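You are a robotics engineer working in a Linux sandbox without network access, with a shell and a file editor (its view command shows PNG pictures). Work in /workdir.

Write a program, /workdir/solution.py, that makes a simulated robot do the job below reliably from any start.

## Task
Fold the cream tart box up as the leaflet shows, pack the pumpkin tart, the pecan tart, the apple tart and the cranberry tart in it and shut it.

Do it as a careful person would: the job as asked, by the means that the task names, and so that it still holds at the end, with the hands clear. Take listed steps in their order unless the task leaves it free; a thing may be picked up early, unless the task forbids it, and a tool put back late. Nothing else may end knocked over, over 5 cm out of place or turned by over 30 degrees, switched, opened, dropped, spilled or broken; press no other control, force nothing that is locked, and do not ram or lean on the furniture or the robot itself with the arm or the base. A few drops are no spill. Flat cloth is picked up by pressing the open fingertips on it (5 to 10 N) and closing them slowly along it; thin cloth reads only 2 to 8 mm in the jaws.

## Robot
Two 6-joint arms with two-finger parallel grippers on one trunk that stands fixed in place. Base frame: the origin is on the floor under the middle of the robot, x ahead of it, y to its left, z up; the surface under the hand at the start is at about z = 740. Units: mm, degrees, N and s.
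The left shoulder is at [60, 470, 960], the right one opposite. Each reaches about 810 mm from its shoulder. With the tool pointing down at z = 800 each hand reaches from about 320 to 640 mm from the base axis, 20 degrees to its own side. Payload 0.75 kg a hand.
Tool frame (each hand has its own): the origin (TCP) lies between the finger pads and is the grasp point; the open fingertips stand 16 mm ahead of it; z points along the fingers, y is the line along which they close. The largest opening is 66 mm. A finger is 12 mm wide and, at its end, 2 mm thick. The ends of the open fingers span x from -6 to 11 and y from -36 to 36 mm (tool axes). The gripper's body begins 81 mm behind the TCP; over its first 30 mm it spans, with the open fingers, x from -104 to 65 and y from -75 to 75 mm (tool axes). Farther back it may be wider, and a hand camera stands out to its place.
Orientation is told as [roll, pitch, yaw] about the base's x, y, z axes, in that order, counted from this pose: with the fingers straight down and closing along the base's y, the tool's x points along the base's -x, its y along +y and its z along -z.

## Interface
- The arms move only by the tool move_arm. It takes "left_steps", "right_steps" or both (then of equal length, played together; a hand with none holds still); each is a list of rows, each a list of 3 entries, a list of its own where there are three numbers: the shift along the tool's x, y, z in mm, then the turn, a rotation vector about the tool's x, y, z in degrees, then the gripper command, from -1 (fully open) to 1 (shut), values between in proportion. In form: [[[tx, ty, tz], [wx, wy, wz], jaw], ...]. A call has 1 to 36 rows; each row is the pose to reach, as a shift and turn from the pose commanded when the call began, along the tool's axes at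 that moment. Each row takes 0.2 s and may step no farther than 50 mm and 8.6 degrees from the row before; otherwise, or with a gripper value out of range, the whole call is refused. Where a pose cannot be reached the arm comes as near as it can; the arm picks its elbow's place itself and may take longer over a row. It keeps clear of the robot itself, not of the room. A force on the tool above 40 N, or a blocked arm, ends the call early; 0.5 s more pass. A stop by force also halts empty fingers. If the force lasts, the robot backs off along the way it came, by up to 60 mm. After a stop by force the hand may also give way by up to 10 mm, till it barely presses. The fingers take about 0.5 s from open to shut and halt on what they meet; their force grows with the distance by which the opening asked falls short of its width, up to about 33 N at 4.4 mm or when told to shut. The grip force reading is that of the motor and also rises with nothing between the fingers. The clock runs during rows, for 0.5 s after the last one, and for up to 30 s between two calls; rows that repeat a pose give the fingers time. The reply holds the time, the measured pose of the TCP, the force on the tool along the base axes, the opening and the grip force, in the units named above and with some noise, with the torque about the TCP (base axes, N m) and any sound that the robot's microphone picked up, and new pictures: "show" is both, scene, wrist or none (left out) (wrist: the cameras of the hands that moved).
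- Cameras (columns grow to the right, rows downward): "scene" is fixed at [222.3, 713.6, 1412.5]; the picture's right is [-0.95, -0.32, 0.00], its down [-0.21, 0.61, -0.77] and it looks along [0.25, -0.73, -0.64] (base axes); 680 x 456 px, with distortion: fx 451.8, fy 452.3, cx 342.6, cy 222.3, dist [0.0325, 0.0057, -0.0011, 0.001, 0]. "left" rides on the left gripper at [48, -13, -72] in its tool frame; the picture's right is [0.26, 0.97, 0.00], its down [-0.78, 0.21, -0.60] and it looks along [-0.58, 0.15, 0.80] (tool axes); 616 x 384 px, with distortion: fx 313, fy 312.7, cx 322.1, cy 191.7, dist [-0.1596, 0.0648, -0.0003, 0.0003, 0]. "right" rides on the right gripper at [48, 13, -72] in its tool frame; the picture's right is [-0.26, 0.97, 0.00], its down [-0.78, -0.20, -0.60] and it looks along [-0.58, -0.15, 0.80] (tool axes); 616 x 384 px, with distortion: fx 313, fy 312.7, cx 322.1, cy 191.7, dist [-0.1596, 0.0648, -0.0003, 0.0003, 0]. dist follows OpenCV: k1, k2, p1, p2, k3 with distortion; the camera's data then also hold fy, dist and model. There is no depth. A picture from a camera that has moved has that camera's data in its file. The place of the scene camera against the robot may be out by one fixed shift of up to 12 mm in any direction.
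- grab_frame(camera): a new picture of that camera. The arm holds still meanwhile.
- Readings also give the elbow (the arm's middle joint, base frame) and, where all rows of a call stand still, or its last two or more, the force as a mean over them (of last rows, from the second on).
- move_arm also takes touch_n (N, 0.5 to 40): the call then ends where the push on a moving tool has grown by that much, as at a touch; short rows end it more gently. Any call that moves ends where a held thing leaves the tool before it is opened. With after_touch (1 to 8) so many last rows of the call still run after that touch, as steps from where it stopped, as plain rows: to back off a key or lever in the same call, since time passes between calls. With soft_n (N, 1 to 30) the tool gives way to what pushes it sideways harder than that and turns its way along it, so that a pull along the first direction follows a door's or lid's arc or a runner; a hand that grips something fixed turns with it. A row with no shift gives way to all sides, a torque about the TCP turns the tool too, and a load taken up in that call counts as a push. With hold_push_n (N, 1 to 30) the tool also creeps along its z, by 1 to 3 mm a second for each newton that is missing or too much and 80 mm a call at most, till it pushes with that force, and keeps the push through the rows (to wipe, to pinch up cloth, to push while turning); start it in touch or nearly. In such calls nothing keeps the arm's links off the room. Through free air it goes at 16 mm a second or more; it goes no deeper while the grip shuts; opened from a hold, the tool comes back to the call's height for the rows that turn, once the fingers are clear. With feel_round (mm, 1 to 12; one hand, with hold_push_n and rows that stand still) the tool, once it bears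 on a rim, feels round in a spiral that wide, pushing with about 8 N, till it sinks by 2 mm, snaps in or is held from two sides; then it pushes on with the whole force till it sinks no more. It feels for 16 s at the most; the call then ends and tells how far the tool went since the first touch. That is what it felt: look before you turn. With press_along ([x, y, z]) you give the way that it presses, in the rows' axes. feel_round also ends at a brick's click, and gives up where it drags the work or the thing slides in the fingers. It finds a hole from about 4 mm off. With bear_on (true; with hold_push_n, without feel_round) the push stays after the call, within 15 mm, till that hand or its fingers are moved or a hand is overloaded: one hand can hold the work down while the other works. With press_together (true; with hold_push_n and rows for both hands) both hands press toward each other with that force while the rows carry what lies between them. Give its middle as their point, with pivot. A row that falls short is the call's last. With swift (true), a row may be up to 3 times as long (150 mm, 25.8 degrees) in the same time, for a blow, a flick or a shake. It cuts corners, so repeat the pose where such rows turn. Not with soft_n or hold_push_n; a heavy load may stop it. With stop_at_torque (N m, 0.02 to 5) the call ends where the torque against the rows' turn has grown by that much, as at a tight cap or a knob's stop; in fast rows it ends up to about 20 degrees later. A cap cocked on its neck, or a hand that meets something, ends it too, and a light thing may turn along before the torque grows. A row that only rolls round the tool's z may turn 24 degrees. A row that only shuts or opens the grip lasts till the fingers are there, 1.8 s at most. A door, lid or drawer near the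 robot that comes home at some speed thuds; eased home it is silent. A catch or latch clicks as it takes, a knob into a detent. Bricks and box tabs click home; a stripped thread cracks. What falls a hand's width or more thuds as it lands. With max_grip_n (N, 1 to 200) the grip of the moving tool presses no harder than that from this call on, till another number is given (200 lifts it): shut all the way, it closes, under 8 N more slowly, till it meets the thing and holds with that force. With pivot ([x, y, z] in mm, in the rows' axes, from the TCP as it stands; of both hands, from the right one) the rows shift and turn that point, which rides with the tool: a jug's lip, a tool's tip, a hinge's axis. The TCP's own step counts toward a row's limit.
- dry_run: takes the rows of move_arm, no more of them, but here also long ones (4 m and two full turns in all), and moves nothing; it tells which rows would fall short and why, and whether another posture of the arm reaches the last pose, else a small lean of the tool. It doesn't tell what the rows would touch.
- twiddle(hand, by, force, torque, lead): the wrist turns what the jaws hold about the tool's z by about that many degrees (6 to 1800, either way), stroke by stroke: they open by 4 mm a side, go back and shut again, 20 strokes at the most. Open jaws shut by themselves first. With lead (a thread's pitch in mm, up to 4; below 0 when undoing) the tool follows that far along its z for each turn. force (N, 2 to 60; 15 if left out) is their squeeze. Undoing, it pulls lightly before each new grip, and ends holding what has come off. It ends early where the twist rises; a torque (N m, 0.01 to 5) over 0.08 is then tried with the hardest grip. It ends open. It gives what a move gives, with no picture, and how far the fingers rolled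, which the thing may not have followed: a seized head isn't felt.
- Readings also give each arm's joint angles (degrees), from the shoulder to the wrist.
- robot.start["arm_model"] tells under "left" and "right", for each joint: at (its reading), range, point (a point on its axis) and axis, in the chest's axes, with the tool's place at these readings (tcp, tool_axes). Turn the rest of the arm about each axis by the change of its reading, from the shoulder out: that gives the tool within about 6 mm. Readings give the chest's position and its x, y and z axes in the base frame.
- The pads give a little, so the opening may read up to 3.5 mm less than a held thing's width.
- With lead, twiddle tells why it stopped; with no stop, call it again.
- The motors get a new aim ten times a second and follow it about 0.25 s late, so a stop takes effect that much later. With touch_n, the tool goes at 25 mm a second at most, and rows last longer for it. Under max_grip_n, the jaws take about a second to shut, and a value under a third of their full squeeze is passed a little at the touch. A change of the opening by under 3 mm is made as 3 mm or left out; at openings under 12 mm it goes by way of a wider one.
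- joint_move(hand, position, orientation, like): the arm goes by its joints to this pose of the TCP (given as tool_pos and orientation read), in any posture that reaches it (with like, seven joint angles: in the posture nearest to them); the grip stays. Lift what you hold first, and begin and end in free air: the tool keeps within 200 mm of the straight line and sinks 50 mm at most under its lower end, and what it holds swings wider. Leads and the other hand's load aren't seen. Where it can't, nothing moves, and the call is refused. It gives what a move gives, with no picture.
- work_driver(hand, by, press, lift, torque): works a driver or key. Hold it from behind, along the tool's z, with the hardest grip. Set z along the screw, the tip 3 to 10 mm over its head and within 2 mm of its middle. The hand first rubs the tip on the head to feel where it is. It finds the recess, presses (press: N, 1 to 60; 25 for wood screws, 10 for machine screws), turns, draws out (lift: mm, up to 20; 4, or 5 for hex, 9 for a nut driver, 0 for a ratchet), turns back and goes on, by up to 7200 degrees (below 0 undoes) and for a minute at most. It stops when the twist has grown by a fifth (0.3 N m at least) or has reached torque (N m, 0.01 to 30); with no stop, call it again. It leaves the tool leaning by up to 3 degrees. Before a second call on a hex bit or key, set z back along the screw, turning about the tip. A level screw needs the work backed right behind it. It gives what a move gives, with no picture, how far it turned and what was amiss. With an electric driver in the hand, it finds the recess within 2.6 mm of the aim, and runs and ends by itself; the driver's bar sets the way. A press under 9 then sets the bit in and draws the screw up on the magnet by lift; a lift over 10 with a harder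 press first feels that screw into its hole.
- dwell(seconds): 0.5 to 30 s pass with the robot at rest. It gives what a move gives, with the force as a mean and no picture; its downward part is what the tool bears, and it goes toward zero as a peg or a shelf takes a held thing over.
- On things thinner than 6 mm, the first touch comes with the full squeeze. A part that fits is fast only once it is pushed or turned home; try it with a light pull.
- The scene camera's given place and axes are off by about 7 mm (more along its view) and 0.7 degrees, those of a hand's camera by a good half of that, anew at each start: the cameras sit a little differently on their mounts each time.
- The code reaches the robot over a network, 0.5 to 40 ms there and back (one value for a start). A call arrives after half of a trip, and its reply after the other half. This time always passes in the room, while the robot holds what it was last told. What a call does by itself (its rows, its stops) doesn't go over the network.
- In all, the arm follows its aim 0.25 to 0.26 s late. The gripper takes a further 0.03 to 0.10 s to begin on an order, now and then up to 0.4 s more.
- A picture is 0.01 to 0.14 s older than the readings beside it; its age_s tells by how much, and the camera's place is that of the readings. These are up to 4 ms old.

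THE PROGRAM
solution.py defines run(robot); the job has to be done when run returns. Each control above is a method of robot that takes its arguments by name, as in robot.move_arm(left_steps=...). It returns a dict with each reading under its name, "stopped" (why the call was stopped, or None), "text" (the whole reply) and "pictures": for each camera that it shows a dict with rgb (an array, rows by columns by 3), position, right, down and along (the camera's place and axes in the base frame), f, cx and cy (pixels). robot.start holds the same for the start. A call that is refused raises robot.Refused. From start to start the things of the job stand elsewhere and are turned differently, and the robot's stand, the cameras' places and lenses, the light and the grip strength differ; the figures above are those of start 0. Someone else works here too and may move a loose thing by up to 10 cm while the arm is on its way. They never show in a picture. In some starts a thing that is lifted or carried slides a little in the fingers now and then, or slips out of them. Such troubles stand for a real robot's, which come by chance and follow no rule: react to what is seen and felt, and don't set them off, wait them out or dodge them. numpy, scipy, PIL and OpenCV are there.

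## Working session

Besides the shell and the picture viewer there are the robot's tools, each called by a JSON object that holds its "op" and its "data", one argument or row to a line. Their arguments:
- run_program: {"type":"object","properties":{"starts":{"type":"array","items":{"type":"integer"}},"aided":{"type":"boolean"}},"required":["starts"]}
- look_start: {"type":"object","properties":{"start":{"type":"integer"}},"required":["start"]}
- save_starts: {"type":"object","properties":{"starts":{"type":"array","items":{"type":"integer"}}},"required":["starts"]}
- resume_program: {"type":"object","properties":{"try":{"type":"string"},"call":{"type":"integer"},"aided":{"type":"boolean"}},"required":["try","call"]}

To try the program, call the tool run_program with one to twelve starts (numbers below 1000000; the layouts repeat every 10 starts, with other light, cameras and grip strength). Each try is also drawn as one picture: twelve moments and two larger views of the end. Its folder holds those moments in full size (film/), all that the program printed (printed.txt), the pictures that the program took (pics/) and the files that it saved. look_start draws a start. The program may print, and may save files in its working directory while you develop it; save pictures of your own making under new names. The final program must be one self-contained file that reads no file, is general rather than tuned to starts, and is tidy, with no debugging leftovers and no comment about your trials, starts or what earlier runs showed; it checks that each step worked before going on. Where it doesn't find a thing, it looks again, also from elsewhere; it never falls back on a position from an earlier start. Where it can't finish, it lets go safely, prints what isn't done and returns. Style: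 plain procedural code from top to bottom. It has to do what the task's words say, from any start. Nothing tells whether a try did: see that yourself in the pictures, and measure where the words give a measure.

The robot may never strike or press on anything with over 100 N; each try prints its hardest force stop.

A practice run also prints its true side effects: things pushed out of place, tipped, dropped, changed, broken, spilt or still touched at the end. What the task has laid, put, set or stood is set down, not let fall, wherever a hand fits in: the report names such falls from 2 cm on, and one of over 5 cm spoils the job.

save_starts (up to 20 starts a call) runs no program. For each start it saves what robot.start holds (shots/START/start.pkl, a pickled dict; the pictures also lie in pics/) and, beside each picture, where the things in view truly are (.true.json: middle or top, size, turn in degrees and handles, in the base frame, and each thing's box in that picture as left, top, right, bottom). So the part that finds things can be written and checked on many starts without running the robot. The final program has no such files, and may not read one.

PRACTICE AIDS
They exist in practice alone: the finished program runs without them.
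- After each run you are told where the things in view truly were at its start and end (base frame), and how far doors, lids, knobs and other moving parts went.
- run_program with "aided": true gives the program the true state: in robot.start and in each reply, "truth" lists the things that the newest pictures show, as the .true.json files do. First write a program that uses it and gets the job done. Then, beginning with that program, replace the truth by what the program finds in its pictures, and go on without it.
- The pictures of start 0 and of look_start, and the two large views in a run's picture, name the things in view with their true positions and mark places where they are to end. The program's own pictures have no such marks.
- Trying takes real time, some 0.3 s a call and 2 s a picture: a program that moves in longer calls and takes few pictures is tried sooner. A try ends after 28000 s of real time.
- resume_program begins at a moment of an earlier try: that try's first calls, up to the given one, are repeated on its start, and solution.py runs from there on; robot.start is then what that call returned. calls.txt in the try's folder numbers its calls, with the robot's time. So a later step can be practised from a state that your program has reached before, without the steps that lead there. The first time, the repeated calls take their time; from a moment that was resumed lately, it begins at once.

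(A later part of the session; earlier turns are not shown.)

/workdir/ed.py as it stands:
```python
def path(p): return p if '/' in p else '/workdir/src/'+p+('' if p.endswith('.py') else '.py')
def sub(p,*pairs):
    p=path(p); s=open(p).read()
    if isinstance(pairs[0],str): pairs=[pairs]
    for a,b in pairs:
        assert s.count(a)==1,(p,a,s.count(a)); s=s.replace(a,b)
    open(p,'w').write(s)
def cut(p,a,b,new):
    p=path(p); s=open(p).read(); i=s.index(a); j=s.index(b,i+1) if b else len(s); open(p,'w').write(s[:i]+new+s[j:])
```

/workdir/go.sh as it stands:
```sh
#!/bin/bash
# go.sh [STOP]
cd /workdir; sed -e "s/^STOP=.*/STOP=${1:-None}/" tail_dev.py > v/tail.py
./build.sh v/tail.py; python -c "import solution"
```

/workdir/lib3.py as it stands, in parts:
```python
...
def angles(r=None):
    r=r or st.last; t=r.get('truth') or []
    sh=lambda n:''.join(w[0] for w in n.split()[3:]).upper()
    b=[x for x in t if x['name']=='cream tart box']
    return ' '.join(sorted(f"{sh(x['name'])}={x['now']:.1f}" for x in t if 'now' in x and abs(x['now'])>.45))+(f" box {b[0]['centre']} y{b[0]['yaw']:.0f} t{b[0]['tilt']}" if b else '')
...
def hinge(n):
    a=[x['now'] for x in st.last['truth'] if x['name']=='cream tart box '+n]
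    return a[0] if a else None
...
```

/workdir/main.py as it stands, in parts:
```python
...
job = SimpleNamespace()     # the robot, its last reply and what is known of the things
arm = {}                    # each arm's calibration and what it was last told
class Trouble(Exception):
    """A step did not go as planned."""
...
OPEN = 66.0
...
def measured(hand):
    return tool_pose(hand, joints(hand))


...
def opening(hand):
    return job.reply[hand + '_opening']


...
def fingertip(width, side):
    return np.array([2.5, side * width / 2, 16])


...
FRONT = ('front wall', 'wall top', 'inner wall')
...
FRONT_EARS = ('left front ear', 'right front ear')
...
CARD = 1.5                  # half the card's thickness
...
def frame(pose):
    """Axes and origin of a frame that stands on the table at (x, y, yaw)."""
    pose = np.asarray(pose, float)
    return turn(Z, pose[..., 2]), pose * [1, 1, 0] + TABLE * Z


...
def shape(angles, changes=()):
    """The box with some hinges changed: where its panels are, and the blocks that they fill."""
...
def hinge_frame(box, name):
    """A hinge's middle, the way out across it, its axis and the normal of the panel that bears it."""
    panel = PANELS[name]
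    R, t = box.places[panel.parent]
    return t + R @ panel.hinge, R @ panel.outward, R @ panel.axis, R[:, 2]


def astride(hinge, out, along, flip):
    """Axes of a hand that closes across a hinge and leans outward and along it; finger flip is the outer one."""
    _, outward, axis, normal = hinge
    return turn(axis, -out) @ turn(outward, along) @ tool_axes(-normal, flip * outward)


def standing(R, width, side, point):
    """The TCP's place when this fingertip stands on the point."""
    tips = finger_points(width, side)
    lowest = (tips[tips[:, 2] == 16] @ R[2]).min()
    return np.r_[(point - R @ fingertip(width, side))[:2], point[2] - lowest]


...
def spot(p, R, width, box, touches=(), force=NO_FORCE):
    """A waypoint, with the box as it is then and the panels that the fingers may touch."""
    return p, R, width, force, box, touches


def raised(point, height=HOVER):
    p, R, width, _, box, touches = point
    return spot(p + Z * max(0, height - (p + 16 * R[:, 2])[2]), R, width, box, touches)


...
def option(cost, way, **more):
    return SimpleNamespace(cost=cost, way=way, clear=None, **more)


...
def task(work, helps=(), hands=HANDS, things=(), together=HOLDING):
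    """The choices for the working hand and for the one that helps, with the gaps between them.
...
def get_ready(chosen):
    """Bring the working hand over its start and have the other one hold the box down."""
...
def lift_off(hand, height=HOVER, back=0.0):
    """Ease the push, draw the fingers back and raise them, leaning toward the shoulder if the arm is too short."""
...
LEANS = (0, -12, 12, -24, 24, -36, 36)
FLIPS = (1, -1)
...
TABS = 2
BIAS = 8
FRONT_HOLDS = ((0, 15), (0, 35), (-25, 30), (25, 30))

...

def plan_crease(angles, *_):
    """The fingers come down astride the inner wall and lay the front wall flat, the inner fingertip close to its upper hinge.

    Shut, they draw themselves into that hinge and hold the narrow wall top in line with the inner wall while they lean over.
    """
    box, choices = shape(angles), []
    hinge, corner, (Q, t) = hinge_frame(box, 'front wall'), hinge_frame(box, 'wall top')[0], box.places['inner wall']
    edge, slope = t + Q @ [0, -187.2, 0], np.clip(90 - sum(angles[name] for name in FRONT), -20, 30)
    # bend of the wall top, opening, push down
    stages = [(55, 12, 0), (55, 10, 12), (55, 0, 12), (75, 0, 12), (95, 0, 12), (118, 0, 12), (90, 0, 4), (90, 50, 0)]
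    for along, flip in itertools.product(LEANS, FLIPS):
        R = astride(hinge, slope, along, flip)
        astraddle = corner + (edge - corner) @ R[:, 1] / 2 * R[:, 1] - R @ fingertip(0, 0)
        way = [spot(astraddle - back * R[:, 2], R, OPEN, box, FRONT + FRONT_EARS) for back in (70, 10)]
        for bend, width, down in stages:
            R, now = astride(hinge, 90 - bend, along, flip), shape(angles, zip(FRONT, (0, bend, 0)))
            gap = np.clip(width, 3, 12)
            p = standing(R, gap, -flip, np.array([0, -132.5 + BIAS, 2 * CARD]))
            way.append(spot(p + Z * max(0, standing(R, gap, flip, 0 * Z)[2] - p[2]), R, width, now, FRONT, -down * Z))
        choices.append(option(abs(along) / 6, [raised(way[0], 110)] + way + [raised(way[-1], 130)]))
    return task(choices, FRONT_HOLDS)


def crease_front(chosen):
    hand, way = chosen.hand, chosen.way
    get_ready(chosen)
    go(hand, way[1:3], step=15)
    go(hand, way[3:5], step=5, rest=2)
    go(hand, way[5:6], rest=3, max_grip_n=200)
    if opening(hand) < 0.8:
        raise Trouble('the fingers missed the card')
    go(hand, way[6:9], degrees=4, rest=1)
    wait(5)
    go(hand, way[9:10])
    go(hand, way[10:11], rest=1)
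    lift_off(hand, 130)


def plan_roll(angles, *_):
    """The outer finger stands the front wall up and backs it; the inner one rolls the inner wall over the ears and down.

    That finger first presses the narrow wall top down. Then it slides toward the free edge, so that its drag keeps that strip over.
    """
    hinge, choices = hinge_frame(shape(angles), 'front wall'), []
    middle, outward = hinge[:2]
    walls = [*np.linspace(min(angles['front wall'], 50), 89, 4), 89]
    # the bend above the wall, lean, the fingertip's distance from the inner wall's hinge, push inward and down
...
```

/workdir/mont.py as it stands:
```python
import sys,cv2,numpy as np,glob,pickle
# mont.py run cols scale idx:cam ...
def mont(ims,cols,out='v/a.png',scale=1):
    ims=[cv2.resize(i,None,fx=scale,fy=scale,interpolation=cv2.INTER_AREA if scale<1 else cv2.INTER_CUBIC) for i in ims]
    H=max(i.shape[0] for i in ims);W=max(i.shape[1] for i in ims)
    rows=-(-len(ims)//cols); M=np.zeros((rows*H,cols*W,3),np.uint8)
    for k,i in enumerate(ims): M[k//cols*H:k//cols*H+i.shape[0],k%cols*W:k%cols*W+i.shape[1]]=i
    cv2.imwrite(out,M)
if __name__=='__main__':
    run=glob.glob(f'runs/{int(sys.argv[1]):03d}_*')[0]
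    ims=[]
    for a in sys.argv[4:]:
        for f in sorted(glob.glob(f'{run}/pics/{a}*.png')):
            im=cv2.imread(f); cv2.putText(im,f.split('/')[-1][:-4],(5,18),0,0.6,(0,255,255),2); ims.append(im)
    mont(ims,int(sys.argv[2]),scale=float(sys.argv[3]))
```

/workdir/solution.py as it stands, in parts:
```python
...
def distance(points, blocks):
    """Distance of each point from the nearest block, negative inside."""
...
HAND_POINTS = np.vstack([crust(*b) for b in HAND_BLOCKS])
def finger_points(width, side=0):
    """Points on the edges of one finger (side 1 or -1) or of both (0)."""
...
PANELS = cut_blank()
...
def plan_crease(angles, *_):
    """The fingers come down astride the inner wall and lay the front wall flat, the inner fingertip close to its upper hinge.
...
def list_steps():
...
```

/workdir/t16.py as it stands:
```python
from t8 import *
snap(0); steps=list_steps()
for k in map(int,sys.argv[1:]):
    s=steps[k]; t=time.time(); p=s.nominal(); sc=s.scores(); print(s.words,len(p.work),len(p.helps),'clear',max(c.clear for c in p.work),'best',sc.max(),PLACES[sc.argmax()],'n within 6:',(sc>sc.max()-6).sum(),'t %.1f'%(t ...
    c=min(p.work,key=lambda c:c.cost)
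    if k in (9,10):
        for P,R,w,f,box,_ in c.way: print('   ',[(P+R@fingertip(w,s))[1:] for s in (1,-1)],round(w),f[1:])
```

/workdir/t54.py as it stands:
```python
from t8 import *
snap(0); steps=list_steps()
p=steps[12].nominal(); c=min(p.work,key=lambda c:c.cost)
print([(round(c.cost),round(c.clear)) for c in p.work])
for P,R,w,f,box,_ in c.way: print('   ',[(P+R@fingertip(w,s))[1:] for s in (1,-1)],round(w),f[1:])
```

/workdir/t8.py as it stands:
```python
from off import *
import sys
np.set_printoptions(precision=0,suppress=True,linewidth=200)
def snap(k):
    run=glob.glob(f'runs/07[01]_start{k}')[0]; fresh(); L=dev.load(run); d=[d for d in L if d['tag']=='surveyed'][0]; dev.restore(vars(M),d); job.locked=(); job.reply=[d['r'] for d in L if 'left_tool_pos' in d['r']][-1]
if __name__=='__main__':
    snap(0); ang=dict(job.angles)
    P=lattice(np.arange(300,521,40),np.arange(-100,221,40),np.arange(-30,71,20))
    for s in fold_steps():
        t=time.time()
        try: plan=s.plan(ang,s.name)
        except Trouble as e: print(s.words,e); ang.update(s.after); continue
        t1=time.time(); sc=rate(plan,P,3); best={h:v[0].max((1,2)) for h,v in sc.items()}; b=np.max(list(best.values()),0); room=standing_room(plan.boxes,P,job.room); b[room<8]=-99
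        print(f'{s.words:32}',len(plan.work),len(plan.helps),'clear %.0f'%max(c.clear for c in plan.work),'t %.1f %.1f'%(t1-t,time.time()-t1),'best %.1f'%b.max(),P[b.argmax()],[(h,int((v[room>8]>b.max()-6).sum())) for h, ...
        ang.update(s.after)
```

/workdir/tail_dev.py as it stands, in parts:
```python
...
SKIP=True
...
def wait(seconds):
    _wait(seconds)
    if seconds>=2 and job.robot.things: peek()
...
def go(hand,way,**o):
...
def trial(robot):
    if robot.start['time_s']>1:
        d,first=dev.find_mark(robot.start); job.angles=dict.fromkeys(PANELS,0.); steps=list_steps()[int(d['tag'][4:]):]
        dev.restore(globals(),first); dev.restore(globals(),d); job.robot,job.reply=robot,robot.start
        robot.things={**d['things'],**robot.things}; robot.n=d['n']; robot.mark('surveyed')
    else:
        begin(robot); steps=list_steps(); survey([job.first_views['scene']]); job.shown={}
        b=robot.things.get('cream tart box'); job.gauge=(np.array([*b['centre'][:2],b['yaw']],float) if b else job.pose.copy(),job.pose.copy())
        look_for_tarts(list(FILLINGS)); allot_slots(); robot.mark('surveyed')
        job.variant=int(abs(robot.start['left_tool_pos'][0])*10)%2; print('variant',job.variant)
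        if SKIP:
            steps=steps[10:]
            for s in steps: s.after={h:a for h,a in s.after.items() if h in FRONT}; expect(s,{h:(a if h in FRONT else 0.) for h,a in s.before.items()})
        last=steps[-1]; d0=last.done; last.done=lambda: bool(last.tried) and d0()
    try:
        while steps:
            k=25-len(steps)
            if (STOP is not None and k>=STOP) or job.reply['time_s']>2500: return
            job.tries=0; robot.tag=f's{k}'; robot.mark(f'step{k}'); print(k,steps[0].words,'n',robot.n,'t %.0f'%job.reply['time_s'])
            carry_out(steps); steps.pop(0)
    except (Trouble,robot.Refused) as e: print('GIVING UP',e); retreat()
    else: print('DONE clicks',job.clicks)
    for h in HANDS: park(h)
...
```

```bash
cd /workdir; for s in 82 93 84 88; do echo "== $s"; awk '/^10 /,0' runs/092_start$s/out.txt | grep -v "^  >" | cut -c1-190; done
```

```text
== 82
10 lift the inner wall n 75 t 107
   drag [483.5   2.2  13.7] [380.  185.   13.7] n 75
   look 2 [394.1 165.4  13.4] err [ 0.6  0.6 -0.3]  n 92
   drag [394.1 165.4  13.4] [380.  185.   13.4] n 92
   look 2 [380.4 184.   13.4] err [ 0.8  0.1 -0.3]  n 109
   hand left cost 0.0 clear 18 posture 0 n 109
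      hold [-5.4  9.4  0.2] IW 52 n 127
Trying to lift the inner wall: the left arm was stopped: stopped in row 2 (left hand): the force on the tool passed its limit at 40 N (the readings are from after the stop); the commanded po
   look 2 [374.9 197.   12.9] err [ 1.2  0.1 -0.7] WT 4/0 IW 21/25 n 141
11 fold the front wall n 141 t 217
   drag [374.9 197.   12.9] [370.  110.   12.9] n 141
   look 2 [371.4 117.8  12.6] err [ 0.2 -0.  -0. ]  n 158
   hand right cost 0.0 clear 18 posture 1 n 158
      hold [-0.4 -0.3 -0.1] FW 73 WT 13 IW 53 n 173
   look 2 [372.4 117.8  12.7] err [1.2 0.9 0. ] FW 39/39 WT 12/3 IW 17/29 n 186
12 crease the wall top n 186 t 293
   hand right cost 6.0 clear 2 posture 0 n 186
      r tips [-175   73] [-114   98] want [-174   74] [-113   98] F [0 2] [-1 21] box [-1. -1. -0.] FW 39 WT 3 IW 29 LS 0 RS 0 LFE 0 RFE 0 199
      r tips [-155   28] [-94  53] want [-155   29] [-94  53] F [-2  2] [-2 20] box [-1. -1. -0.] FW 39 WT 3 IW 29 LS 0 RS 0 LFE 0 RFE 0 201
      r tips [-133    5] [-122   12] want [-134    4] [-124   11] F [-3  7] [-1 20] box [-1. -1. -0.] FW 12 WT 6 IW 30 LS 0 RS 0 LFE 0 RFE 0 203
      r tips [-133    4] [-123   11] want [-133    4] [-125   10] F [2 5] [-1 20] box [-1. -1. -0.] FW 10 WT 10 IW 30 LS 0 RS 0 LFE 0 RFE 0 205
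      r tips [-132    3] [-126    7] want [-126    5] [-126    5] F [-4 10] [ 0 22] box [-1. -1. -0.] FW 5 WT 43 IW 20 LS 0 RS 0 LFE 0 RFE 0 207
      r tips [-132    6] [-125    8] want [-126    6] [-126    6] F [-5  8] [ 1 21] box [-1. -1. -0.] FW 5 WT 68 IW 15 LS 0 RS 0 LFE 0 RFE 0 209
      r tips [-133    5] [-130    5] want [-126    7] [-126    7] F [-5  8] [ 0 22] box [-1. -1.  1.] FW -0 WT 80 IW 22 LS 0 RS 0 LFE 0 RFE 0 211
      r tips [-132    6] [-130    5] want [-126    7] [-126    7] F [-7  7] [-1 21] box [-1.  0.  1.] FW 0 WT 98 IW 26 LS 0 RS 0 LFE 0 RFE 0 213
      hold [-0.6  0.1  1. ] FW 0 WT 98 IW 26 n 215
      r tips [-133    5] [-130    5] want [-126    6] [-126    6] F [-2  5] [ 2 23] box [ 0. -0.  1.] FW -0 WT 80 IW 14 LS 0 RS 0 LFE 0 RFE 0 217
      r tips [-156    8] [-106    8] want [-156    6] [-106    6] F [ 3 -3] [ 1 23] box [ 0. -0.  1.] FW 5 WT 56 IW 22 LS 0 RS 0 LFE 0 RFE 0 219
   look 2 [372.8 118.8  13.2] err [ 0.6  0.9 -0.4] FW 12/11 WT 66/56 IW 12/22 n 230
calls 230 robot s 344.9 real s 598 cpu 71 19:00:07
== 93
10 lift the inner wall n 75 t 106
   drag [425.6 105.   24.7] [330.   50.   24.7] n 75
   look 2 [338.5  52.7  19.5] err [ 0.2  0.8 -0.2]  n 93
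   hand right cost 6.0 clear 18 posture 0 n 93
      hold [-1.  -0.3  0.3] WT 8 IW 44 n 112
   look 2 [332.4  66.   20.6] err [ 0.3  0.1 -0.1] WT 10/0 IW 11/20 n 122
11 fold the front wall n 122 t 184
   drag [332.4  66.   20.6] [330.  110.   20.6] n 122
   look 2 [329.9 107.2  20.8] err [ 0.3  0.4 -1. ]  n 139
   hand right cost 0.0 clear 18 posture 0 n 139
      hold [-0.   0.4  0.9] FW 89 IW 30 n 153
   look 2 [330.4 107.4  20.7] err [ 0.8  0.6 -1. ] FW 49/49 IW 15/22 n 165
12 crease the wall top n 165 t 261
   hand right cost 4.0 clear 13 posture 0 n 165
      r tips [-166   91] [-104  110] want [-166   91] [-103  111] F [0 2] [ 2 17] box [0. 0. 1.] FW 49 WT 3 IW 22 LS 0 RS 0 LFE 0 RFE 0 177
      r tips [-151   38] [-88  58] want [-150   39] [-87  58] F [-2  1] [ 1 19] box [0. 0. 1.] FW 49 WT 3 IW 22 LS 0 RS 0 LFE 0 RFE 0 179
      r tips [-131    7] [-121   14] want [-134    3] [-124   10] F [0 5] [ 2 18] box [0. 0. 1.] FW 14 WT 8 IW 27 LS 0 RS 0 LFE 0 RFE 0 181
      r tips [-132    5] [-122   12] want [-133    3] [-125    9] F [1 8] [ 0 17] box [0. 0. 1.] FW 12 WT 11 IW 26 LS 0 RS 0 LFE 0 RFE 0 183
      r tips [-131    5] [-124   10] want [-126    4] [-126    4] F [-3 12] [ 2 17] box [0. 0. 1.] FW 8 WT 40 IW 20 LS 0 RS 0 LFE 0 RFE 0 185
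      r tips [-133    7] [-124   10] want [-126    5] [-126    5] F [-2  9] [ 1 18] box [0. 0. 1.] FW 8 WT 65 IW 14 LS 0 RS 0 LFE 0 RFE 0 187
      r tips [-134    5] [-132    5] want [-126    6] [-126    6] F [-5  7] [ 1 16] box [0. 0. 1.] FW -0 WT 86 IW 13 LS 0 RS 0 LFE 0 RFE 0 189
      r tips [-133    8] [-131    7] want [-126    7] [-126    7] F [-8 10] [ 1 17] box [0. 0. 1.] FW 2 WT 96 IW 24 LS 0 RS 0 LFE 0 RFE 0 191
      hold [-0.1  0.4  0.9] FW 2 WT 97 IW 24 n 193
      r tips [-134    6] [-132    6] want [-126    5] [-126    5] F [-1  4] [ 4 18] box [0. 0. 1.] FW -0 WT 81 IW 13 LS 0 RS 0 LFE 0 RFE 0 195
      r tips [-157    7] [-106    7] want [-156    5] [-106    5] F [ 4 -3] [ 2 18] box [0. 0. 1.] FW 6 WT 56 IW 16 LS 0 RS 0 LFE 0 RFE 0 197
   look 2 [330.2 107.3  20.9] err [ 0.6  0.5 -0.8] FW 16/14 WT 64/56 IW 5/16 n 208
calls 208 robot s 313.2 real s 533 cpu 66 19:00:06
== 84
10 lift the inner wall n 75 t 100
   drag [462.1  38.3  -0.5] [390.  170.   -0.5] n 75
   look 2 [394.7 161.4  -7.2] err [-1.5 -0.5  0.3]  n 92
   hand left cost 0.0 clear 18 posture 0 n 92
   look 2 [394.5 171.7  -7.5] err [-0.8 -1.2  0.1] WT 9/0 IW 15/22 n 119
11 fold the front wall n 119 t 178
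   hand right cost 0.0 clear 18 posture 0 n 119
      hold [0.8 1.5 0. ] FW 76 IW 48 n 133
   look 2 [394.1 171.9  -7.4] err [-1.2 -1.   0.1] FW 40/40 n 145
12 crease the wall top n 145 t 223
Trying to crease the wall top: the fingers have no room.
   look 3 [394.3 172.3  -7.4] err [-1.  -0.6  0.1] WT 7/1 IW 19/24 n 161
Trying to crease the wall top: the fingers have no room.
   look 3 [394.2 171.6  -7.4] err [-1.1 -1.3  0.1]  n 176
Trying to crease the wall top: the fingers have no room.
   look 2 [393.9 171.6  -7.4] err [-1.4 -1.3  0.2] WT 12/1 IW 13/24 n 186
Trying to crease the wall top: the fingers have no room.
   look 3 [394.  172.   -7.4] err [-1.3 -0.9  0.1]  n 199
Trying to crease the wall top: the fingers have no room.
   look 3 [394.4 171.9  -7.4] err [-0.9 -1.   0.1] WT 8/1 n 213
Trying to crease the wall top: the fingers have no room.
   look 3 [394.7 171.8  -7.4] err [-0.6 -1.1  0.1] WT 0/1 IW 24/24 n 228
GIVING UP could not crease the wall top
calls 233 robot s 373.4 real s 558 cpu 112 19:00:20
== 88
10 lift the inner wall n 75 t 94
   drag [424.9 153.6  67.4] [320.  155.   67.4] n 75
   look 2 [334.2 154.   66.4] err [ 0.3  0.1 -0. ]  n 92
   drag [334.2 154.   66.4] [320.  155.   66.4] n 92
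   look 2 [323.  156.6  66.3] err [ 0.1  0.8 -0.1]  n 109
   hand left cost 4.0 clear 17 posture 0 n 109
   look 4 [313.7 161.3  67.3] err [ 0.8  0.5 -0.1] WT 9/0 IW 13/23 n 144
11 fold the front wall n 144 t 208
   drag [313.7 161.3  67.3] [300.  215.   67.3] n 144
   look 2 [300.7 211.2  68.6] err [ 1.2  0.5 -0.8]  n 161
Trying to fold the front wall: no hand reaches.
   look 4 [301.  211.9  68.6] err [ 1.5  1.2 -0.8] WT 7/0 IW 16/23 n 179
Trying to fold the front wall: no hand reaches.
   look 2 [301.2 211.7  68.6] err [ 1.7  1.  -0.8]  n 189
Trying to fold the front wall: no hand reaches.
   look 4 [301.1 211.8  68.6] err [ 1.6  1.1 -0.8] WT 1/0 IW 22/23 n 205
Trying to fold the front wall: no hand reaches.
   look 2 [301.1 211.7  68.6] err [ 1.6  1.  -0.8]  n 215
Trying to fold the front wall: no hand reaches.
   look 2 [301.2 211.5  68.6] err [ 1.6  0.8 -0.9]  n 225
Trying to fold the front wall: no hand reaches.
   look 2 [301.3 211.6  68.6] err [ 1.8  0.9 -0.8]  n 235
GIVING UP could not fold the front wall
calls 240 robot s 333.0 real s 487 cpu 75 19:00:19
```

```bash
cd /workdir && cat > t55.py <<'EOF'
from t8 import *
snap(0); steps=list_steps()
import solution as M
got=[]
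_t=M.task
def tk(work,*a,**k): got[:]=work; return _t(work,*a,**k)
M.task=tk
for A in (steps[12].before,{**dict.fromkeys(PANELS,0.),'front wall':40,'wall top':7,'inner wall':19}):
    try: M.plan_crease(A)
    except Trouble as e: print(e)
    for c in got[:6]:
        out=[]
        for p,R,width,_,box,touches in c.way:
            body,fingers=HAND_POINTS@R.T+p,finger_points(width)[::2]@R.T+p
            d={n:distance(body,[b]).min() for n,b in box.blocks.items()}; d.update({'f:'+n:3*distance(fingers,[b]).min() for n,b in box.blocks.items() if n not in touches and n!='floor'})
            n=min(d,key=d.get); out.append(f"{''.join(w[0] for w in n.replace(':',' ').split())}{d[n]:.0f}" if d[n]<18 else '.')
        print(round(c.cost),' '.join(out))
EOF
python t55.py
```

```text
Traceback (most recent call last):
  File "/workdir/t55.py", line 9, in <module>
    try: M.plan_crease(A)
         ~~~~~~~~~~~~~^^^
  File "/workdir/solution.py", line 1551, in plan_crease
    box, choices = shape(angles), []
                   ~~~~~^^^^^^^^
  File "/workdir/solution.py", line 1154, in shape
    if key not in job.cache:
                  ^^^^^^^^^
AttributeError: 'types.SimpleNamespace' object has no attribute 'cache'
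```

```bash
cd /workdir && head -c 600 t8.py off.py; sed -i 's/^import solution as M$//' t55.py && python t55.py
```

```text
==> t8.py <==
from off import *
import sys
np.set_printoptions(precision=0,suppress=True,linewidth=200)
def snap(k):
    run=glob.glob(f'runs/07[01]_start{k}')[0]; fresh(); L=dev.load(run); d=[d for d in L if d['tag']=='surveyed'][0]; dev.restore(vars(M),d); job.locked=(); job.reply=[d['r'] for d in L if 'left_tool_pos' in d['r']][-1]
if __name__=='__main__':
    snap(0); ang=dict(job.angles)
    P=lattice(np.arange(300,521,40),np.arange(-100,221,40),np.arange(-30,71,20))
    for s in fold_steps():
        t=time.time()
        try: plan=s.plan(ang,s.name)
        except Trouble as e: print(s.words,e); ang.
==> off.py <==
import numpy as np, cv2, dev, glob, pickle, time, copy
import main as M
from main import *
from mont import mont
def fresh():
    job.pose=None; job.angles=dict.fromkeys(PANELS,0.); job.room=[PLATFORM]; job.packed=[]; job.holder=None; job.cache={}; job.locked=(); job.edge=(X,0); job.fixed=[PLATFORM]
    for h in HANDS: arm[h]=SimpleNamespace(offset=np.zeros(6),shift=np.zeros(3),mount=np.zeros(6),width=OPEN)
def views_of(L,pred=lambda d:True):
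    out=[]
    for d in L:
        if 'left_tool_pos' in d['r']: job.reply=d['r']
        for c,p in (d['r'].get('pictures') or {}).items():
            0 . . . . . . . . flfe16 . . .
0 . . . . . . . . frfe16 . . .
2 . . . iw16 iw16 iw13 iw16 . rs4 iw18 frfe5 .
2 . . . . . . . . frfe11 . frfe6 .
2 . . . . . . . . flfe11 . flfe6 .
2 . . . iw16 iw16 iw13 iw16 . ls4 iw18 flfe5 .
0 . . . . . . . . . . . .
0 . . . . . . . . . . . .
2 . . . iw16 iw16 iw13 iw16 . . iw18 iw17 .
2 . . . . . . . . . . . .
2 . . . . . . . . . . . .
2 . . . iw16 iw16 iw13 iw16 . . iw18 iw17 .
```

```bash
cd /workdir && cat > v/e1.py <<'EOF'
import sys; sys.path.insert(0,'/workdir')
from ed import sub,cut
cut('f_steps','def plan_crease(','def plan_roll(','''def plan_crease(angles, *_):
    """The fingers come down astride the inner wall and lay the front wall flat, the inner fingertip close to its upper hinge.

    Shut, they draw themselves into that hinge and stand the narrow wall top up. Then they part a little, and while the
    inner fingertip skids along the front wall, the outer one, which is now just higher than that strip, sweeps it over.
    """
    box, choices = shape(angles), []
    hinge, corner, (Q, t) = hinge_frame(box, 'front wall'), hinge_frame(box, 'wall top')[0], box.places['inner wall']
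    edge, slope = t + Q @ [0, -187.2, 0], np.clip(90 - sum(angles[name] for name in FRONT), -14, 30)
    # lean outward, opening, how far the inner fingertip is inside the hinge, push inward and down, bend of the wall top
    stages = [(35, 12, 8, 0, 0, 55), (35, 10, 8, 0, 12, 55), (35, 3, 8, 0, 12, 55), (10, 3, 8, 0, 12, 80), (-14, 3, 8, 0, 12, 104),
              (-14, 28, 32, 3, 5, 104), (-14, 28, 38, 8, 12, 125), (-14, 28, 44, 11, 14, 140), (-14, 28, 30, 0, 3, 104), (0, 44, 28, 0, 0, 90)]
    for along, flip in itertools.product(LEANS[:5], FLIPS):
        R = astride(hinge, slope, along, flip)
        over = corner + (edge - corner) @ R[:, 1] / 2 * R[:, 1] - R @ fingertip(0, 0)
        way = [spot(over - back * R[:, 2], R, OPEN, box, FRONT + FRONT_EARS) for back in (70, 10)]
        for out, width, inside, inward, down, bend in stages:
            R, now = astride(hinge, out, along, flip), shape(angles, zip(FRONT, (0, bend, 0)))
            p = standing(R, width, -flip, np.array([0, inside - 132.5, 2 * CARD]))
            p[2] = max(p[2], standing(R, width, flip, 0 * Z)[2])
            way.append(spot(p, R, width * (width > 3), now, FRONT, inward * Y - down * Z))
        choices.append(option(abs(along) / 4, [raised(way[0], 110)] + way + [raised(way[-1], 130)]))
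    return task(choices, FRONT_HOLDS)


def crease_front(chosen):
    hand, way = chosen.hand, chosen.way
    get_ready(chosen)
    go(hand, way[1:3], step=15)
    go(hand, way[3:5], step=5, rest=2)
    go(hand, way[5:6], rest=3, max_grip_n=200)
    if opening(hand) < 0.8:
        raise Trouble('the fingers missed the card')
    go(hand, way[6:8], degrees=4, rest=5)
    felt = (measured(hand)[0] - arm[hand].p) @ frame(job.pose)[0] * Y
    way = [(p + felt, *rest) for p, *rest in way]
    go(hand, way[8:11], step=3, rest=2)
    wait(5)
    go(hand, way[11:13], step=5, newtons=6)
    lift_off(hand, 130)


''')
sub('f_steps',"BIAS = 8\n","")
sub('/workdir/tail_dev.py',("            steps=steps[10:]\n","            steps=steps[10:13]\n"),("k=25-len(steps)","k=(13 if SKIP else 25)-len(steps)"))
EOF
python v/e1.py && ./go.sh 13 && python t54.py && python t55.py | head -6;  python t16.py 12 2>&1 | grep -v "^    "
```

```text
[(0, 17), (0, 17)]
    [array([-179.,   95.]), array([-120.,  125.])] 66 [0. 0.]
    [array([-179.,   85.]), array([-120.,  115.])] 66 [0. 0.]
    [array([-152.,   31.]), array([-93.,  61.])] 66 [0. 0.]
    [array([-134.,    1.]), array([-124.,    8.])] 12 [0. 0.]
    [array([-133.,    1.]), array([-124.,    7.])] 10 [  0. -12.]
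    [array([-126.,    2.]), array([-126.,    2.])] 0 [  0. -12.]
    [array([-126.,    3.]), array([-126.,    3.])] 0 [  0. -12.]
    [array([-126.,    4.]), array([-126.,    4.])] 0 [  0. -12.]
    [array([-128.,   10.]), array([-100.,    3.])] 28 [ 3. -5.]
    [array([-122.,   10.]), array([-94.,   3.])] 28 [  8. -12.]
    [array([-116.,   10.]), array([-88.,   3.])] 28 [ 11. -14.]
    [array([-130.,   10.]), array([-102.,    3.])] 28 [ 0. -3.]
    [array([-148.,    3.]), array([-104.,    3.])] 44 [0. 0.]
    [array([-148.,  130.]), array([-104.,  130.])] 44 [0. 0.]
0 . . . . . . . . . flfe17 . . flfe18 .
0 . . . . . . . . . frfe17 . . frfe18 .
3 . . . iw16 iw16 iw13 iw17 rs12 frfe14 frfe-2 frfe8 frfe13 frfe2 .
3 . . . . . . . . frfe9 frfe-2 frfe4 frfe4 frfe3 .
3 . . . . . . . . flfe9 flfe-2 flfe4 flfe4 flfe3 .
3 . . . iw16 iw16 iw13 iw17 ls12 flfe14 flfe-2 flfe8 flfe13 flfe2 .
crease the wall top 2 303 clear 16.637489870923183 best 10.56927736176791 [380.  50.  -6.] n within 6: 4 t 1.1
```

```bash
cd /workdir && cat > v/e1.py <<'EOF'
import sys; sys.path.insert(0,'/workdir')
from ed import sub,cut
sub('f_steps',("""        over = corner + (edge - corner) @ R[:, 1] / 2 * R[:, 1] - R @ fingertip(0, 0)
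""","""        aside = 36 * R[0, 2] * X        # so that the inner finger passes between the ears
        over = corner + aside + (edge - corner) @ R[:, 1] / 2 * R[:, 1] - R @ fingertip(0, 0)
"""),("np.array([0, inside - 132.5, 2 * CARD]))","aside + [0, inside - 132.5, 2 * CARD])"),
("width * (width > 3), now, FRONT, inward","width * (width > 3), now, FRONT + FRONT_EARS, inward"))
EOF
python v/e1.py && ./go.sh 13 && python t54.py | head -1 && python t55.py | head -6;  python t16.py 12 2>&1 | grep -v "^    "
```

```text
[(0, 18), (0, 18), (3, 13), (3, 18), (3, 18), (3, 13), (6, 14), (6, 14)]
0 . . . . . . . . . . . . . .
0 . . . . . . . . . . . . . .
3 . . . iw16 iw16 iw13 iw17 rfe13 . . . . iw18 .
3 . . . . . . . . . . . . . .
3 . . . . . . . . . . . . . .
3 . . . iw16 iw16 iw13 iw17 lfe13 . . . . iw18 .
crease the wall top 8 303 clear 18.0 best 11.703480602096931 [380.  50.  -6.] n within 6: 7 t 1.2
```

{"op": "run_program", "data": {
  "starts": [82,84,87,93],
  "aided": true
}}

```text
start 82: the program ran to its end; ended at 328 s after 231 calls; force stops 0; side effects: none; picture: runs/093_start82/film.png
truly, at the start (base frame, mm): cream tart box middle [482.0, 13.0, 741.0], turned 14.0 degrees; pumpkin tart middle [403.0, -270.0, 762.0], turned -68.0 degrees; cream tart box inside top [482.0, 15.0, 743.0], turned 14.0 degrees; pecan tart middle [436.0, -350.0, 762.0], turned -28.0 degrees; apple tart middle [492.0, -234.0, 762.0], turned 12.0 degrees; cranberry tart middle [524.0, -313.0, 762.0], turned 52.0 degrees; cream tart box left back ear middle [352.0, 90.0, 741.0], turned to 0.0 degrees (shut 90.0, open 0.0); cream tart box left side middle [379.0, -14.0, 741.0], turned to -0.0 degrees (shut 90.0, open 0.0); serving board middle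 [464.0, -292.0, 746.0], turned -68.0 degrees; cream tart box left lid wing middle [336.0, 195.0, 741.0], turned to 0.0 degrees (shut 90.0, open 0.0); cream tart box left front ear middle [405.0, -118.0, 741.0], turned to -0.0 degrees (shut 90.0, open 0.0); cream tart box back wall middle [456.0, 117.0, 741.0], turned to -0.0 degrees (shut 90.0, open 0.0); cream tart box lid middle [430.0, 216.0, 741.0], turned to 0.0 degrees (shut 90.0, open 0.0); cream tart box inner wall middle [523.0, -146.0, 741.0], turned to -0.0 degrees (shut 90.0, open 0.0); cream tart box front wall middle [509.0, -91.0, 741.0], turned to -0.0 degrees (shut 90.0, open 0.0); cream tart box wall top middle [516.0, -119.0, 741.0], turned to -0.0 degrees (shut 90.0, open 0.0)
truly, at the end (base frame, mm): cream tart box middle [369.0, 87.0, 742.0], turned 13.0 degrees; pumpkin tart middle [403.0, -270.0, 762.0], turned -68.0 degrees; cream tart box inside top [368.0, 88.0, 743.0], turned 13.0 degrees; pecan tart middle [436.0, -350.0, 762.0], turned -28.0 degrees; apple tart middle [492.0, -234.0, 762.0], turned 12.0 degrees; cranberry tart middle [524.0, -313.0, 762.0], turned 52.0 degrees; cream tart box lid flap middle [299.0, 385.0, 742.0], turned to 0.0 degrees (shut 90.0, open 0.0); cream tart box lid middle [321.0, 290.0, 741.0], turned to -0.0 degrees (shut 90.0, open 0.0); cream tart box right lid wing middle [415.0, 316.0, 742.0], turned to 0.0 degrees (shut 90.0, open 0.0); cream tart box left lid wing middle [226.0, 272.0, 742.0], turned to 0.0 degrees (shut 90.0, open 0.0); serving board middle [464.0, -292.0, 746.0], turned -68.0 degrees; cream tart box back wall middle [344.0, 191.0, 741.0], turned to -0.0 degrees (shut 90.0, open 0.0); cream tart box right back ear middle [449.0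, 215.0, 742.0], turned to 0.0 degrees (shut 90.0, open 0.0); cream tart box left back ear middle [240.0, 166.0, 742.0], turned to 0.0 degrees (shut 90.0, open 0.0); cream tart box inner wall middle [401.0, -50.0, 781.0], turned to 29.4 degrees (shut 90.0, open 0.0); cream tart box right side middle [473.0, 111.0, 742.0], turned to 0.0 degrees (shut 90.0, open 0.0)
truly, parts that move: cream tart box left back ear turns from 90 (shut) to 0 (open) degrees: 0 at the start, 0 to 0 on the way, 0 at the end; cream tart box left side turns from 90 (shut) to 0 (open) degrees: -0 at the start, -0 to -0 on the way, 0 at the end; cream tart box left lid wing turns from 90 (shut) to 0 (open) degrees: 0 at the start, 0 to 0 on the way, 0 at the end; cream tart box left front ear turns from 90 (shut) to 0 (open) degrees: -0 at the start, -0 to -0 on the way, 0 at the end; cream tart box back wall turns from 90 (shut) to 0 (open) degrees: -0 at the start, -0 to -0 on the way, -0 at the end; cream tart box lid turns from 90 (shut) to 0 (open) degrees: 0 at the start, 0 to 0 on the way, -0 at the end; cream tart box inner wall turns from 90 (shut) to 0 (open) degrees: -0 at the start, -0.2 to 53.8 on the way, 29.4 at the end; cream tart box front wall turns from 90 (shut) to 0 (open) degrees: -0 at the start, -0.2 to 73.6 on the way, 10.6 at the end

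start 84: the program ran to its end; ended at 306 s after 217 calls; force stops 0; side effects: none; picture: runs/093_start84/film.png
truly, at the start (base frame, mm): cream tart box middle [465.0, 39.0, 741.0], turned 0.0 degrees; pumpkin tart middle [364.0, -298.0, 762.0], turned -77.0 degrees; cream tart box inside top [465.0, 40.0, 743.0], turned 0.0 degrees; pecan tart middle [382.0, -382.0, 762.0], turned -37.0 degrees; apple tart middle [457.0, -277.0, 762.0], turned 3.0 degrees; cranberry tart middle [476.0, -361.0, 762.0], turned 43.0 degrees; cream tart box left side middle [357.0, 40.0, 741.0], turned to -0.0 degrees (shut 90.0, open 0.0); cream tart box left front ear middle [357.0, -68.0, 741.0], turned to -0.0 degrees (shut 90.0, open 0.0); serving board middle [420.0, -329.0, 746.0], turned -77.0 degrees; cream tart box left back ear middle [358.0, 146.0, 741.0], turned to 0.0 degrees (shut 90.0, open 0.0); cream tart box front wall middle [464.0, -69.0, 741.0], turned to -0.0 degrees (shut 90.0, open 0.0); cream tart box wall top middle [463.0, -97.0, 741.0], turned to -0.0 degrees (shut 90.0, open 0.0); cream tart box inner wall middle [463.0, -126.0, 741.0], turned to -0.0 degrees (shut 90.0, open 0.0); cream tart box back wall middle [465.0, 146.0, 741.0], turned to -0.0 degrees (shut 90.0, open 0.0); cream tart box left lid wing middle [370.0, 252.0, 741.0], turned to 0.0 degrees (shut 90.0, open 0.0); cream tart box right side middle [572.0, 38.0, 741.0], turned to -0.0 degrees (shut 90.0, open 0.0)
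truly, at the end (base frame, mm): cream tart box middle [407.0, 60.0, 742.0], turned -7.0 degrees; pumpkin tart middle [364.0, -298.0, 762.0], turned -77.0 degrees; cream tart box inside top [407.0, 62.0, 743.0], turned -7.0 degrees; pecan tart middle [382.0, -382.0, 762.0], turned -37.0 degrees; apple tart middle [457.0, -277.0, 762.0], turned 3.0 degrees; cranberry tart middle [476.0, -361.0, 762.0], turned 43.0 degrees; cream tart box left lid wing middle [336.0, 283.0, 742.0], turned to 0.0 degrees (shut 90.0, open 0.0); serving board middle [420.0, -329.0, 746.0], turned -77.0 degrees; cream tart box lid flap middle [443.0, 365.0, 742.0], turned to 0.0 degrees (shut 90.0, open 0.0); cream tart box lid middle [432.0, 268.0, 741.0], turned to -0.0 degrees (shut 90.0, open 0.0); cream tart box left back ear middle [313.0, 179.0, 742.0], turned to 0.0 degrees (shut 90.0, open 0.0); cream tart box back wall middle [419.0, 167.0, 741.0], turned to -0.0 degrees (shut 90.0, open 0.0); cream tart box right lid wing middle [528.0, 260.0, 742.0], turned to 0.0 degrees (shut 90.0, open 0.0); cream tart box inner wall middle [391.0, -72.0, 783.0], turned to 23.9 degrees (shut 90.0, open 0.0); cream tart box wall top middle [391.0, -72.0, 755.0], turned to 57.5 degrees (shut 90.0, open 0.0); cream tart box left side middle [300.0, 73.0, 742.0], turned to 0.0 degrees (shut 90.0, open 0.0)
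truly, parts that move: cream tart box left side turns from 90 (shut) to 0 (open) degrees: -0 at the start, -0 to 0.1 on the way, 0 at the end; cream tart box left front ear turns from 90 (shut) to 0 (open) degrees: -0 at the start, -0 to -0 on the way, 0 at the end; cream tart box left back ear turns from 90 (shut) to 0 (open) degrees: 0 at the start, 0 to 0 on the way, 0 at the end; cream tart box front wall turns from 90 (shut) to 0 (open) degrees: -0 at the start, -0.1 to 81.9 on the way, 11.6 at the end; cream tart box wall top turns from 90 (shut) to 0 (open) degrees: -0 at the start, -0 to 100.4 on the way, 57.5 at the end; cream tart box inner wall turns from 90 (shut) to 0 (open) degrees: -0 at the start, -0 to 50.5 on the way, 23.9 at the end; cream tart box back wall turns from 90 (shut) to 0 (open) degrees: -0 at the start, -0 to -0 on the way, -0 at the end; cream tart box left lid wing turns from 90 (shut) to 0 (open) degrees: 0 at the start, 0 to 0 on the way, 0 at the end

start 87: the program ran to its end; ended at 332 s after 240 calls; force stops 0; side effects: none; picture: runs/093_start87/film.png
truly, at the start (base frame, mm): cream tart box middle [403.0, 24.0, 741.0], turned -10.0 degrees; pumpkin tart middle [439.0, -222.0, 762.0], turned -102.0 degrees; cream tart box inside top [404.0, 25.0, 743.0], turned -10.0 degrees; pecan tart middle [421.0, -306.0, 762.0], turned -62.0 degrees; apple tart middle [533.0, -242.0, 762.0], turned -22.0 degrees; cranberry tart middle [515.0, -326.0, 762.0], turned 18.0 degrees; cream tart box left side middle [298.0, 42.0, 741.0], turned to -0.0 degrees (shut 90.0, open 0.0); cream tart box left front ear middle [280.0, -64.0, 741.0], turned to -0.0 degrees (shut 90.0, open 0.0); cream tart box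 front wall middle [385.0, -82.0, 741.0], turned to -0.0 degrees (shut 90.0, open 0.0); cream tart box wall top middle [380.0, -110.0, 741.0], turned to -0.0 degrees (shut 90.0, open 0.0); cream tart box left back ear middle [316.0, 147.0, 741.0], turned to 0.0 degrees (shut 90.0, open 0.0); cream tart box inner wall middle [376.0, -139.0, 741.0], turned to -0.0 degrees (shut 90.0, open 0.0); cream tart box back wall middle [421.0, 130.0, 741.0], turned to -0.0 degrees (shut 90.0, open 0.0); serving board middle [477.0, -274.0, 746.0], turned -102.0 degrees; cream tart box right side middle [509.0, 6.0, 741.0], turned to -0.0 degrees (shut 90.0, open 0.0); cream tart box right front ear middle [491.0, -100.0, 741.0], turned to -0.0 degrees (shut 90.0, open 0.0)
truly, at the end (base frame, mm): cream tart box middle [369.0, 74.0, 742.0], turned -13.0 degrees; pumpkin tart middle [439.0, -222.0, 762.0], turned -102.0 degrees; cream tart box inside top [370.0, 76.0, 743.0], turned -13.0 degrees; pecan tart middle [421.0, -306.0, 762.0], turned -62.0 degrees; apple tart middle [533.0, -242.0, 762.0], turned -22.0 degrees; cranberry tart middle [515.0, -326.0, 762.0], turned 18.0 degrees; cream tart box left lid wing middle [322.0, 303.0, 742.0], turned to 0.0 degrees (shut 90.0, open 0.0); cream tart box lid middle [416.0, 278.0, 741.0], turned to -0.0 degrees (shut 90.0, open 0.0); cream tart box lid flap middle [437.0, 373.0, 741.0], turned to 0.0 degrees (shut 90.0, open 0.0); cream tart box left back ear middle [289.0, 202.0, 742.0], turned to 0.0 degrees (shut 90.0, open 0.0); serving board middle [477.0, -274.0, 746.0], turned -102.0 degrees; cream tart box back wall middle [393.0, 179.0, 742.0], turned to -0.0 degrees (shut 90.0, open 0.0); cream tart box right lid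 wing middle [511.0, 260.0, 742.0], turned to 0.0 degrees (shut 90.0, open 0.0); cream tart box inner wall middle [341.0, -52.0, 783.0], turned to 22.5 degrees (shut 90.0, open 0.0); cream tart box left side middle [265.0, 98.0, 742.0], turned to 0.1 degrees (shut 90.0, open 0.0); cream tart box right back ear middle [497.0, 155.0, 742.0], turned to 0.0 degrees (shut 90.0, open 0.0)
truly, parts that move: cream tart box left side turns from 90 (shut) to 0 (open) degrees: -0 at the start, -0 to 0.1 on the way, 0.1 at the end; cream tart box left front ear turns from 90 (shut) to 0 (open) degrees: -0 at the start, -0 to -0 on the way, 0 at the end; cream tart box front wall turns from 90 (shut) to 0 (open) degrees: -0 at the start, -0.1 to 80.3 on the way, 11.7 at the end; cream tart box wall top turns from 90 (shut) to 0 (open) degrees: -0 at the start, -0.1 to 112.9 on the way, 64.3 at the end; cream tart box left back ear turns from 90 (shut) to 0 (open) degrees: 0 at the start, 0 to 0 on the way, 0 at the end; cream tart box inner wall turns from 90 (shut) to 0 (open) degrees: -0 at the start, -0 to 50.8 on the way, 22.5 at the end; cream tart box back wall turns from 90 (shut) to 0 (open) degrees: -0 at the start, -0 to -0 on the way, -0 at the end; cream tart box right side turns from 90 (shut) to 0 (open) degrees: -0 at the start, -0 to 0.1 on the way, 0 at the end

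start 93: the program ran to its end; ended at 336 s after 234 calls; force stops 0; side effects: none; picture: runs/093_start93/film.png
truly, at the start (base frame, mm): cream tart box middle [424.0, 103.0, 741.0], turned 24.0 degrees; pumpkin tart middle [367.0, -231.0, 762.0], turned -102.0 degrees; cream tart box inside top [423.0, 105.0, 743.0], turned 24.0 degrees; pecan tart middle [349.0, -315.0, 762.0], turned -62.0 degrees; apple tart middle [461.0, -252.0, 762.0], turned -22.0 degrees; cranberry tart middle [443.0, -336.0, 762.0], turned 18.0 degrees; serving board middle [405.0, -283.0, 746.0], turned -102.0 degrees; cream tart box left side middle [326.0, 59.0, 741.0], turned to -0.0 degrees (shut 90.0, open 0.0); cream tart box left front ear middle [371.0, -39.0, 741.0], turned to -0.0 degrees (shut 90.0, open 0.0); cream tart box left back ear middle [282.0, 156.0, 741.0], turned to 0.0 degrees (shut 90.0, open 0.0); cream tart box front wall middle [468.0, 5.0, 741.0], turned to -0.0 degrees (shut 90.0, open 0.0); cream tart box wall top middle [480.0, -21.0, 741.0], turned to -0.0 degrees (shut 90.0, open 0.0); cream tart box back wall middle [379.0, 201.0, 741.0], turned to -0.0 degrees (shut 90.0, open 0.0); cream tart box inner wall middle [492.0, -47.0, 741.0], turned to -0.0 degrees (shut 90.0, open 0.0); cream tart box left lid wing middle [248.0, 256.0, 741.0], turned to 0.0 degrees (shut 90.0, open 0.0); cream tart box right side middle [521.0, 148.0, 741.0], turned to -0.0 degrees (shut 90.0, open 0.0)
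truly, at the end (base frame, mm): cream tart box middle [329.0, 83.0, 742.0], turned 19.0 degrees; pumpkin tart middle [367.0, -231.0, 762.0], turned -102.0 degrees; cream tart box inside top [328.0, 85.0, 743.0], turned 19.0 degrees; pecan tart middle [349.0, -315.0, 762.0], turned -62.0 degrees; apple tart middle [461.0, -252.0, 762.0], turned -22.0 degrees; cranberry tart middle [443.0, -336.0, 762.0], turned 18.0 degrees; cream tart box right lid wing middle [352.0, 316.0, 742.0], turned to 0.0 degrees (shut 90.0, open 0.0); serving board middle [405.0, -283.0, 746.0], turned -102.0 degrees; cream tart box lid middle [261.0, 281.0, 741.0], turned to -0.0 degrees (shut 90.0, open 0.0); cream tart box lid flap middle [230.0, 374.0, 741.0], turned to 0.0 degrees (shut 90.0, open 0.0); cream tart box right back ear middle [396.0, 219.0, 742.0], turned to 0.0 degrees (shut 90.0, open 0.0); cream tart box back wall middle [294.0, 185.0, 742.0], turned to -0.0 degrees (shut 90.0, open 0.0); cream tart box left lid wing middle [169.0, 253.0, 742.0], turned to 0.0 degrees (shut 90.0, open 0.0); cream tart box left back ear middle [193.0, 150.0, 742.0], turned to 0.0 degrees (shut 90.0, open 0.0); cream tart box right side middle [430.0, 118.0, 742.0], turned to 0.0 degrees (shut 90.0, open 0.0); cream tart box inner wall middle [375.0, -50.0, 783.0], turned to 17.1 degrees (shut 90.0, open 0.0)
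truly, parts that move: cream tart box left side turns from 90 (shut) to 0 (open) degrees: -0 at the start, -0 to -0 on the way, 0 at the end; cream tart box left front ear turns from 90 (shut) to 0 (open) degrees: -0 at the start, -0 to -0 on the way, 0 at the end; cream tart box left back ear turns from 90 (shut) to 0 (open) degrees: 0 at the start, 0 to 0 on the way, 0 at the end; cream tart box front wall turns from 90 (shut) to 0 (open) degrees: -0 at the start, -0.1 to 91.3 on the way, 12.6 at the end; cream tart box wall top turns from 90 (shut) to 0 (open) degrees: -0 at the start, -0 to 87.4 on the way, 46 at the end; cream tart box back wall turns from 90 (shut) to 0 (open) degrees: -0 at the start, -0 to -0 on the way, -0 at the end; cream tart box inner wall turns from 90 (shut) to 0 (open) degrees: -0 at the start, -0.1 to 35.7 on the way, 17.1 at the end; cream tart box left lid wing turns from 90 (shut) to 0 (open) degrees: 0 at the start, 0 to 0 on the way, 0 at the end
```

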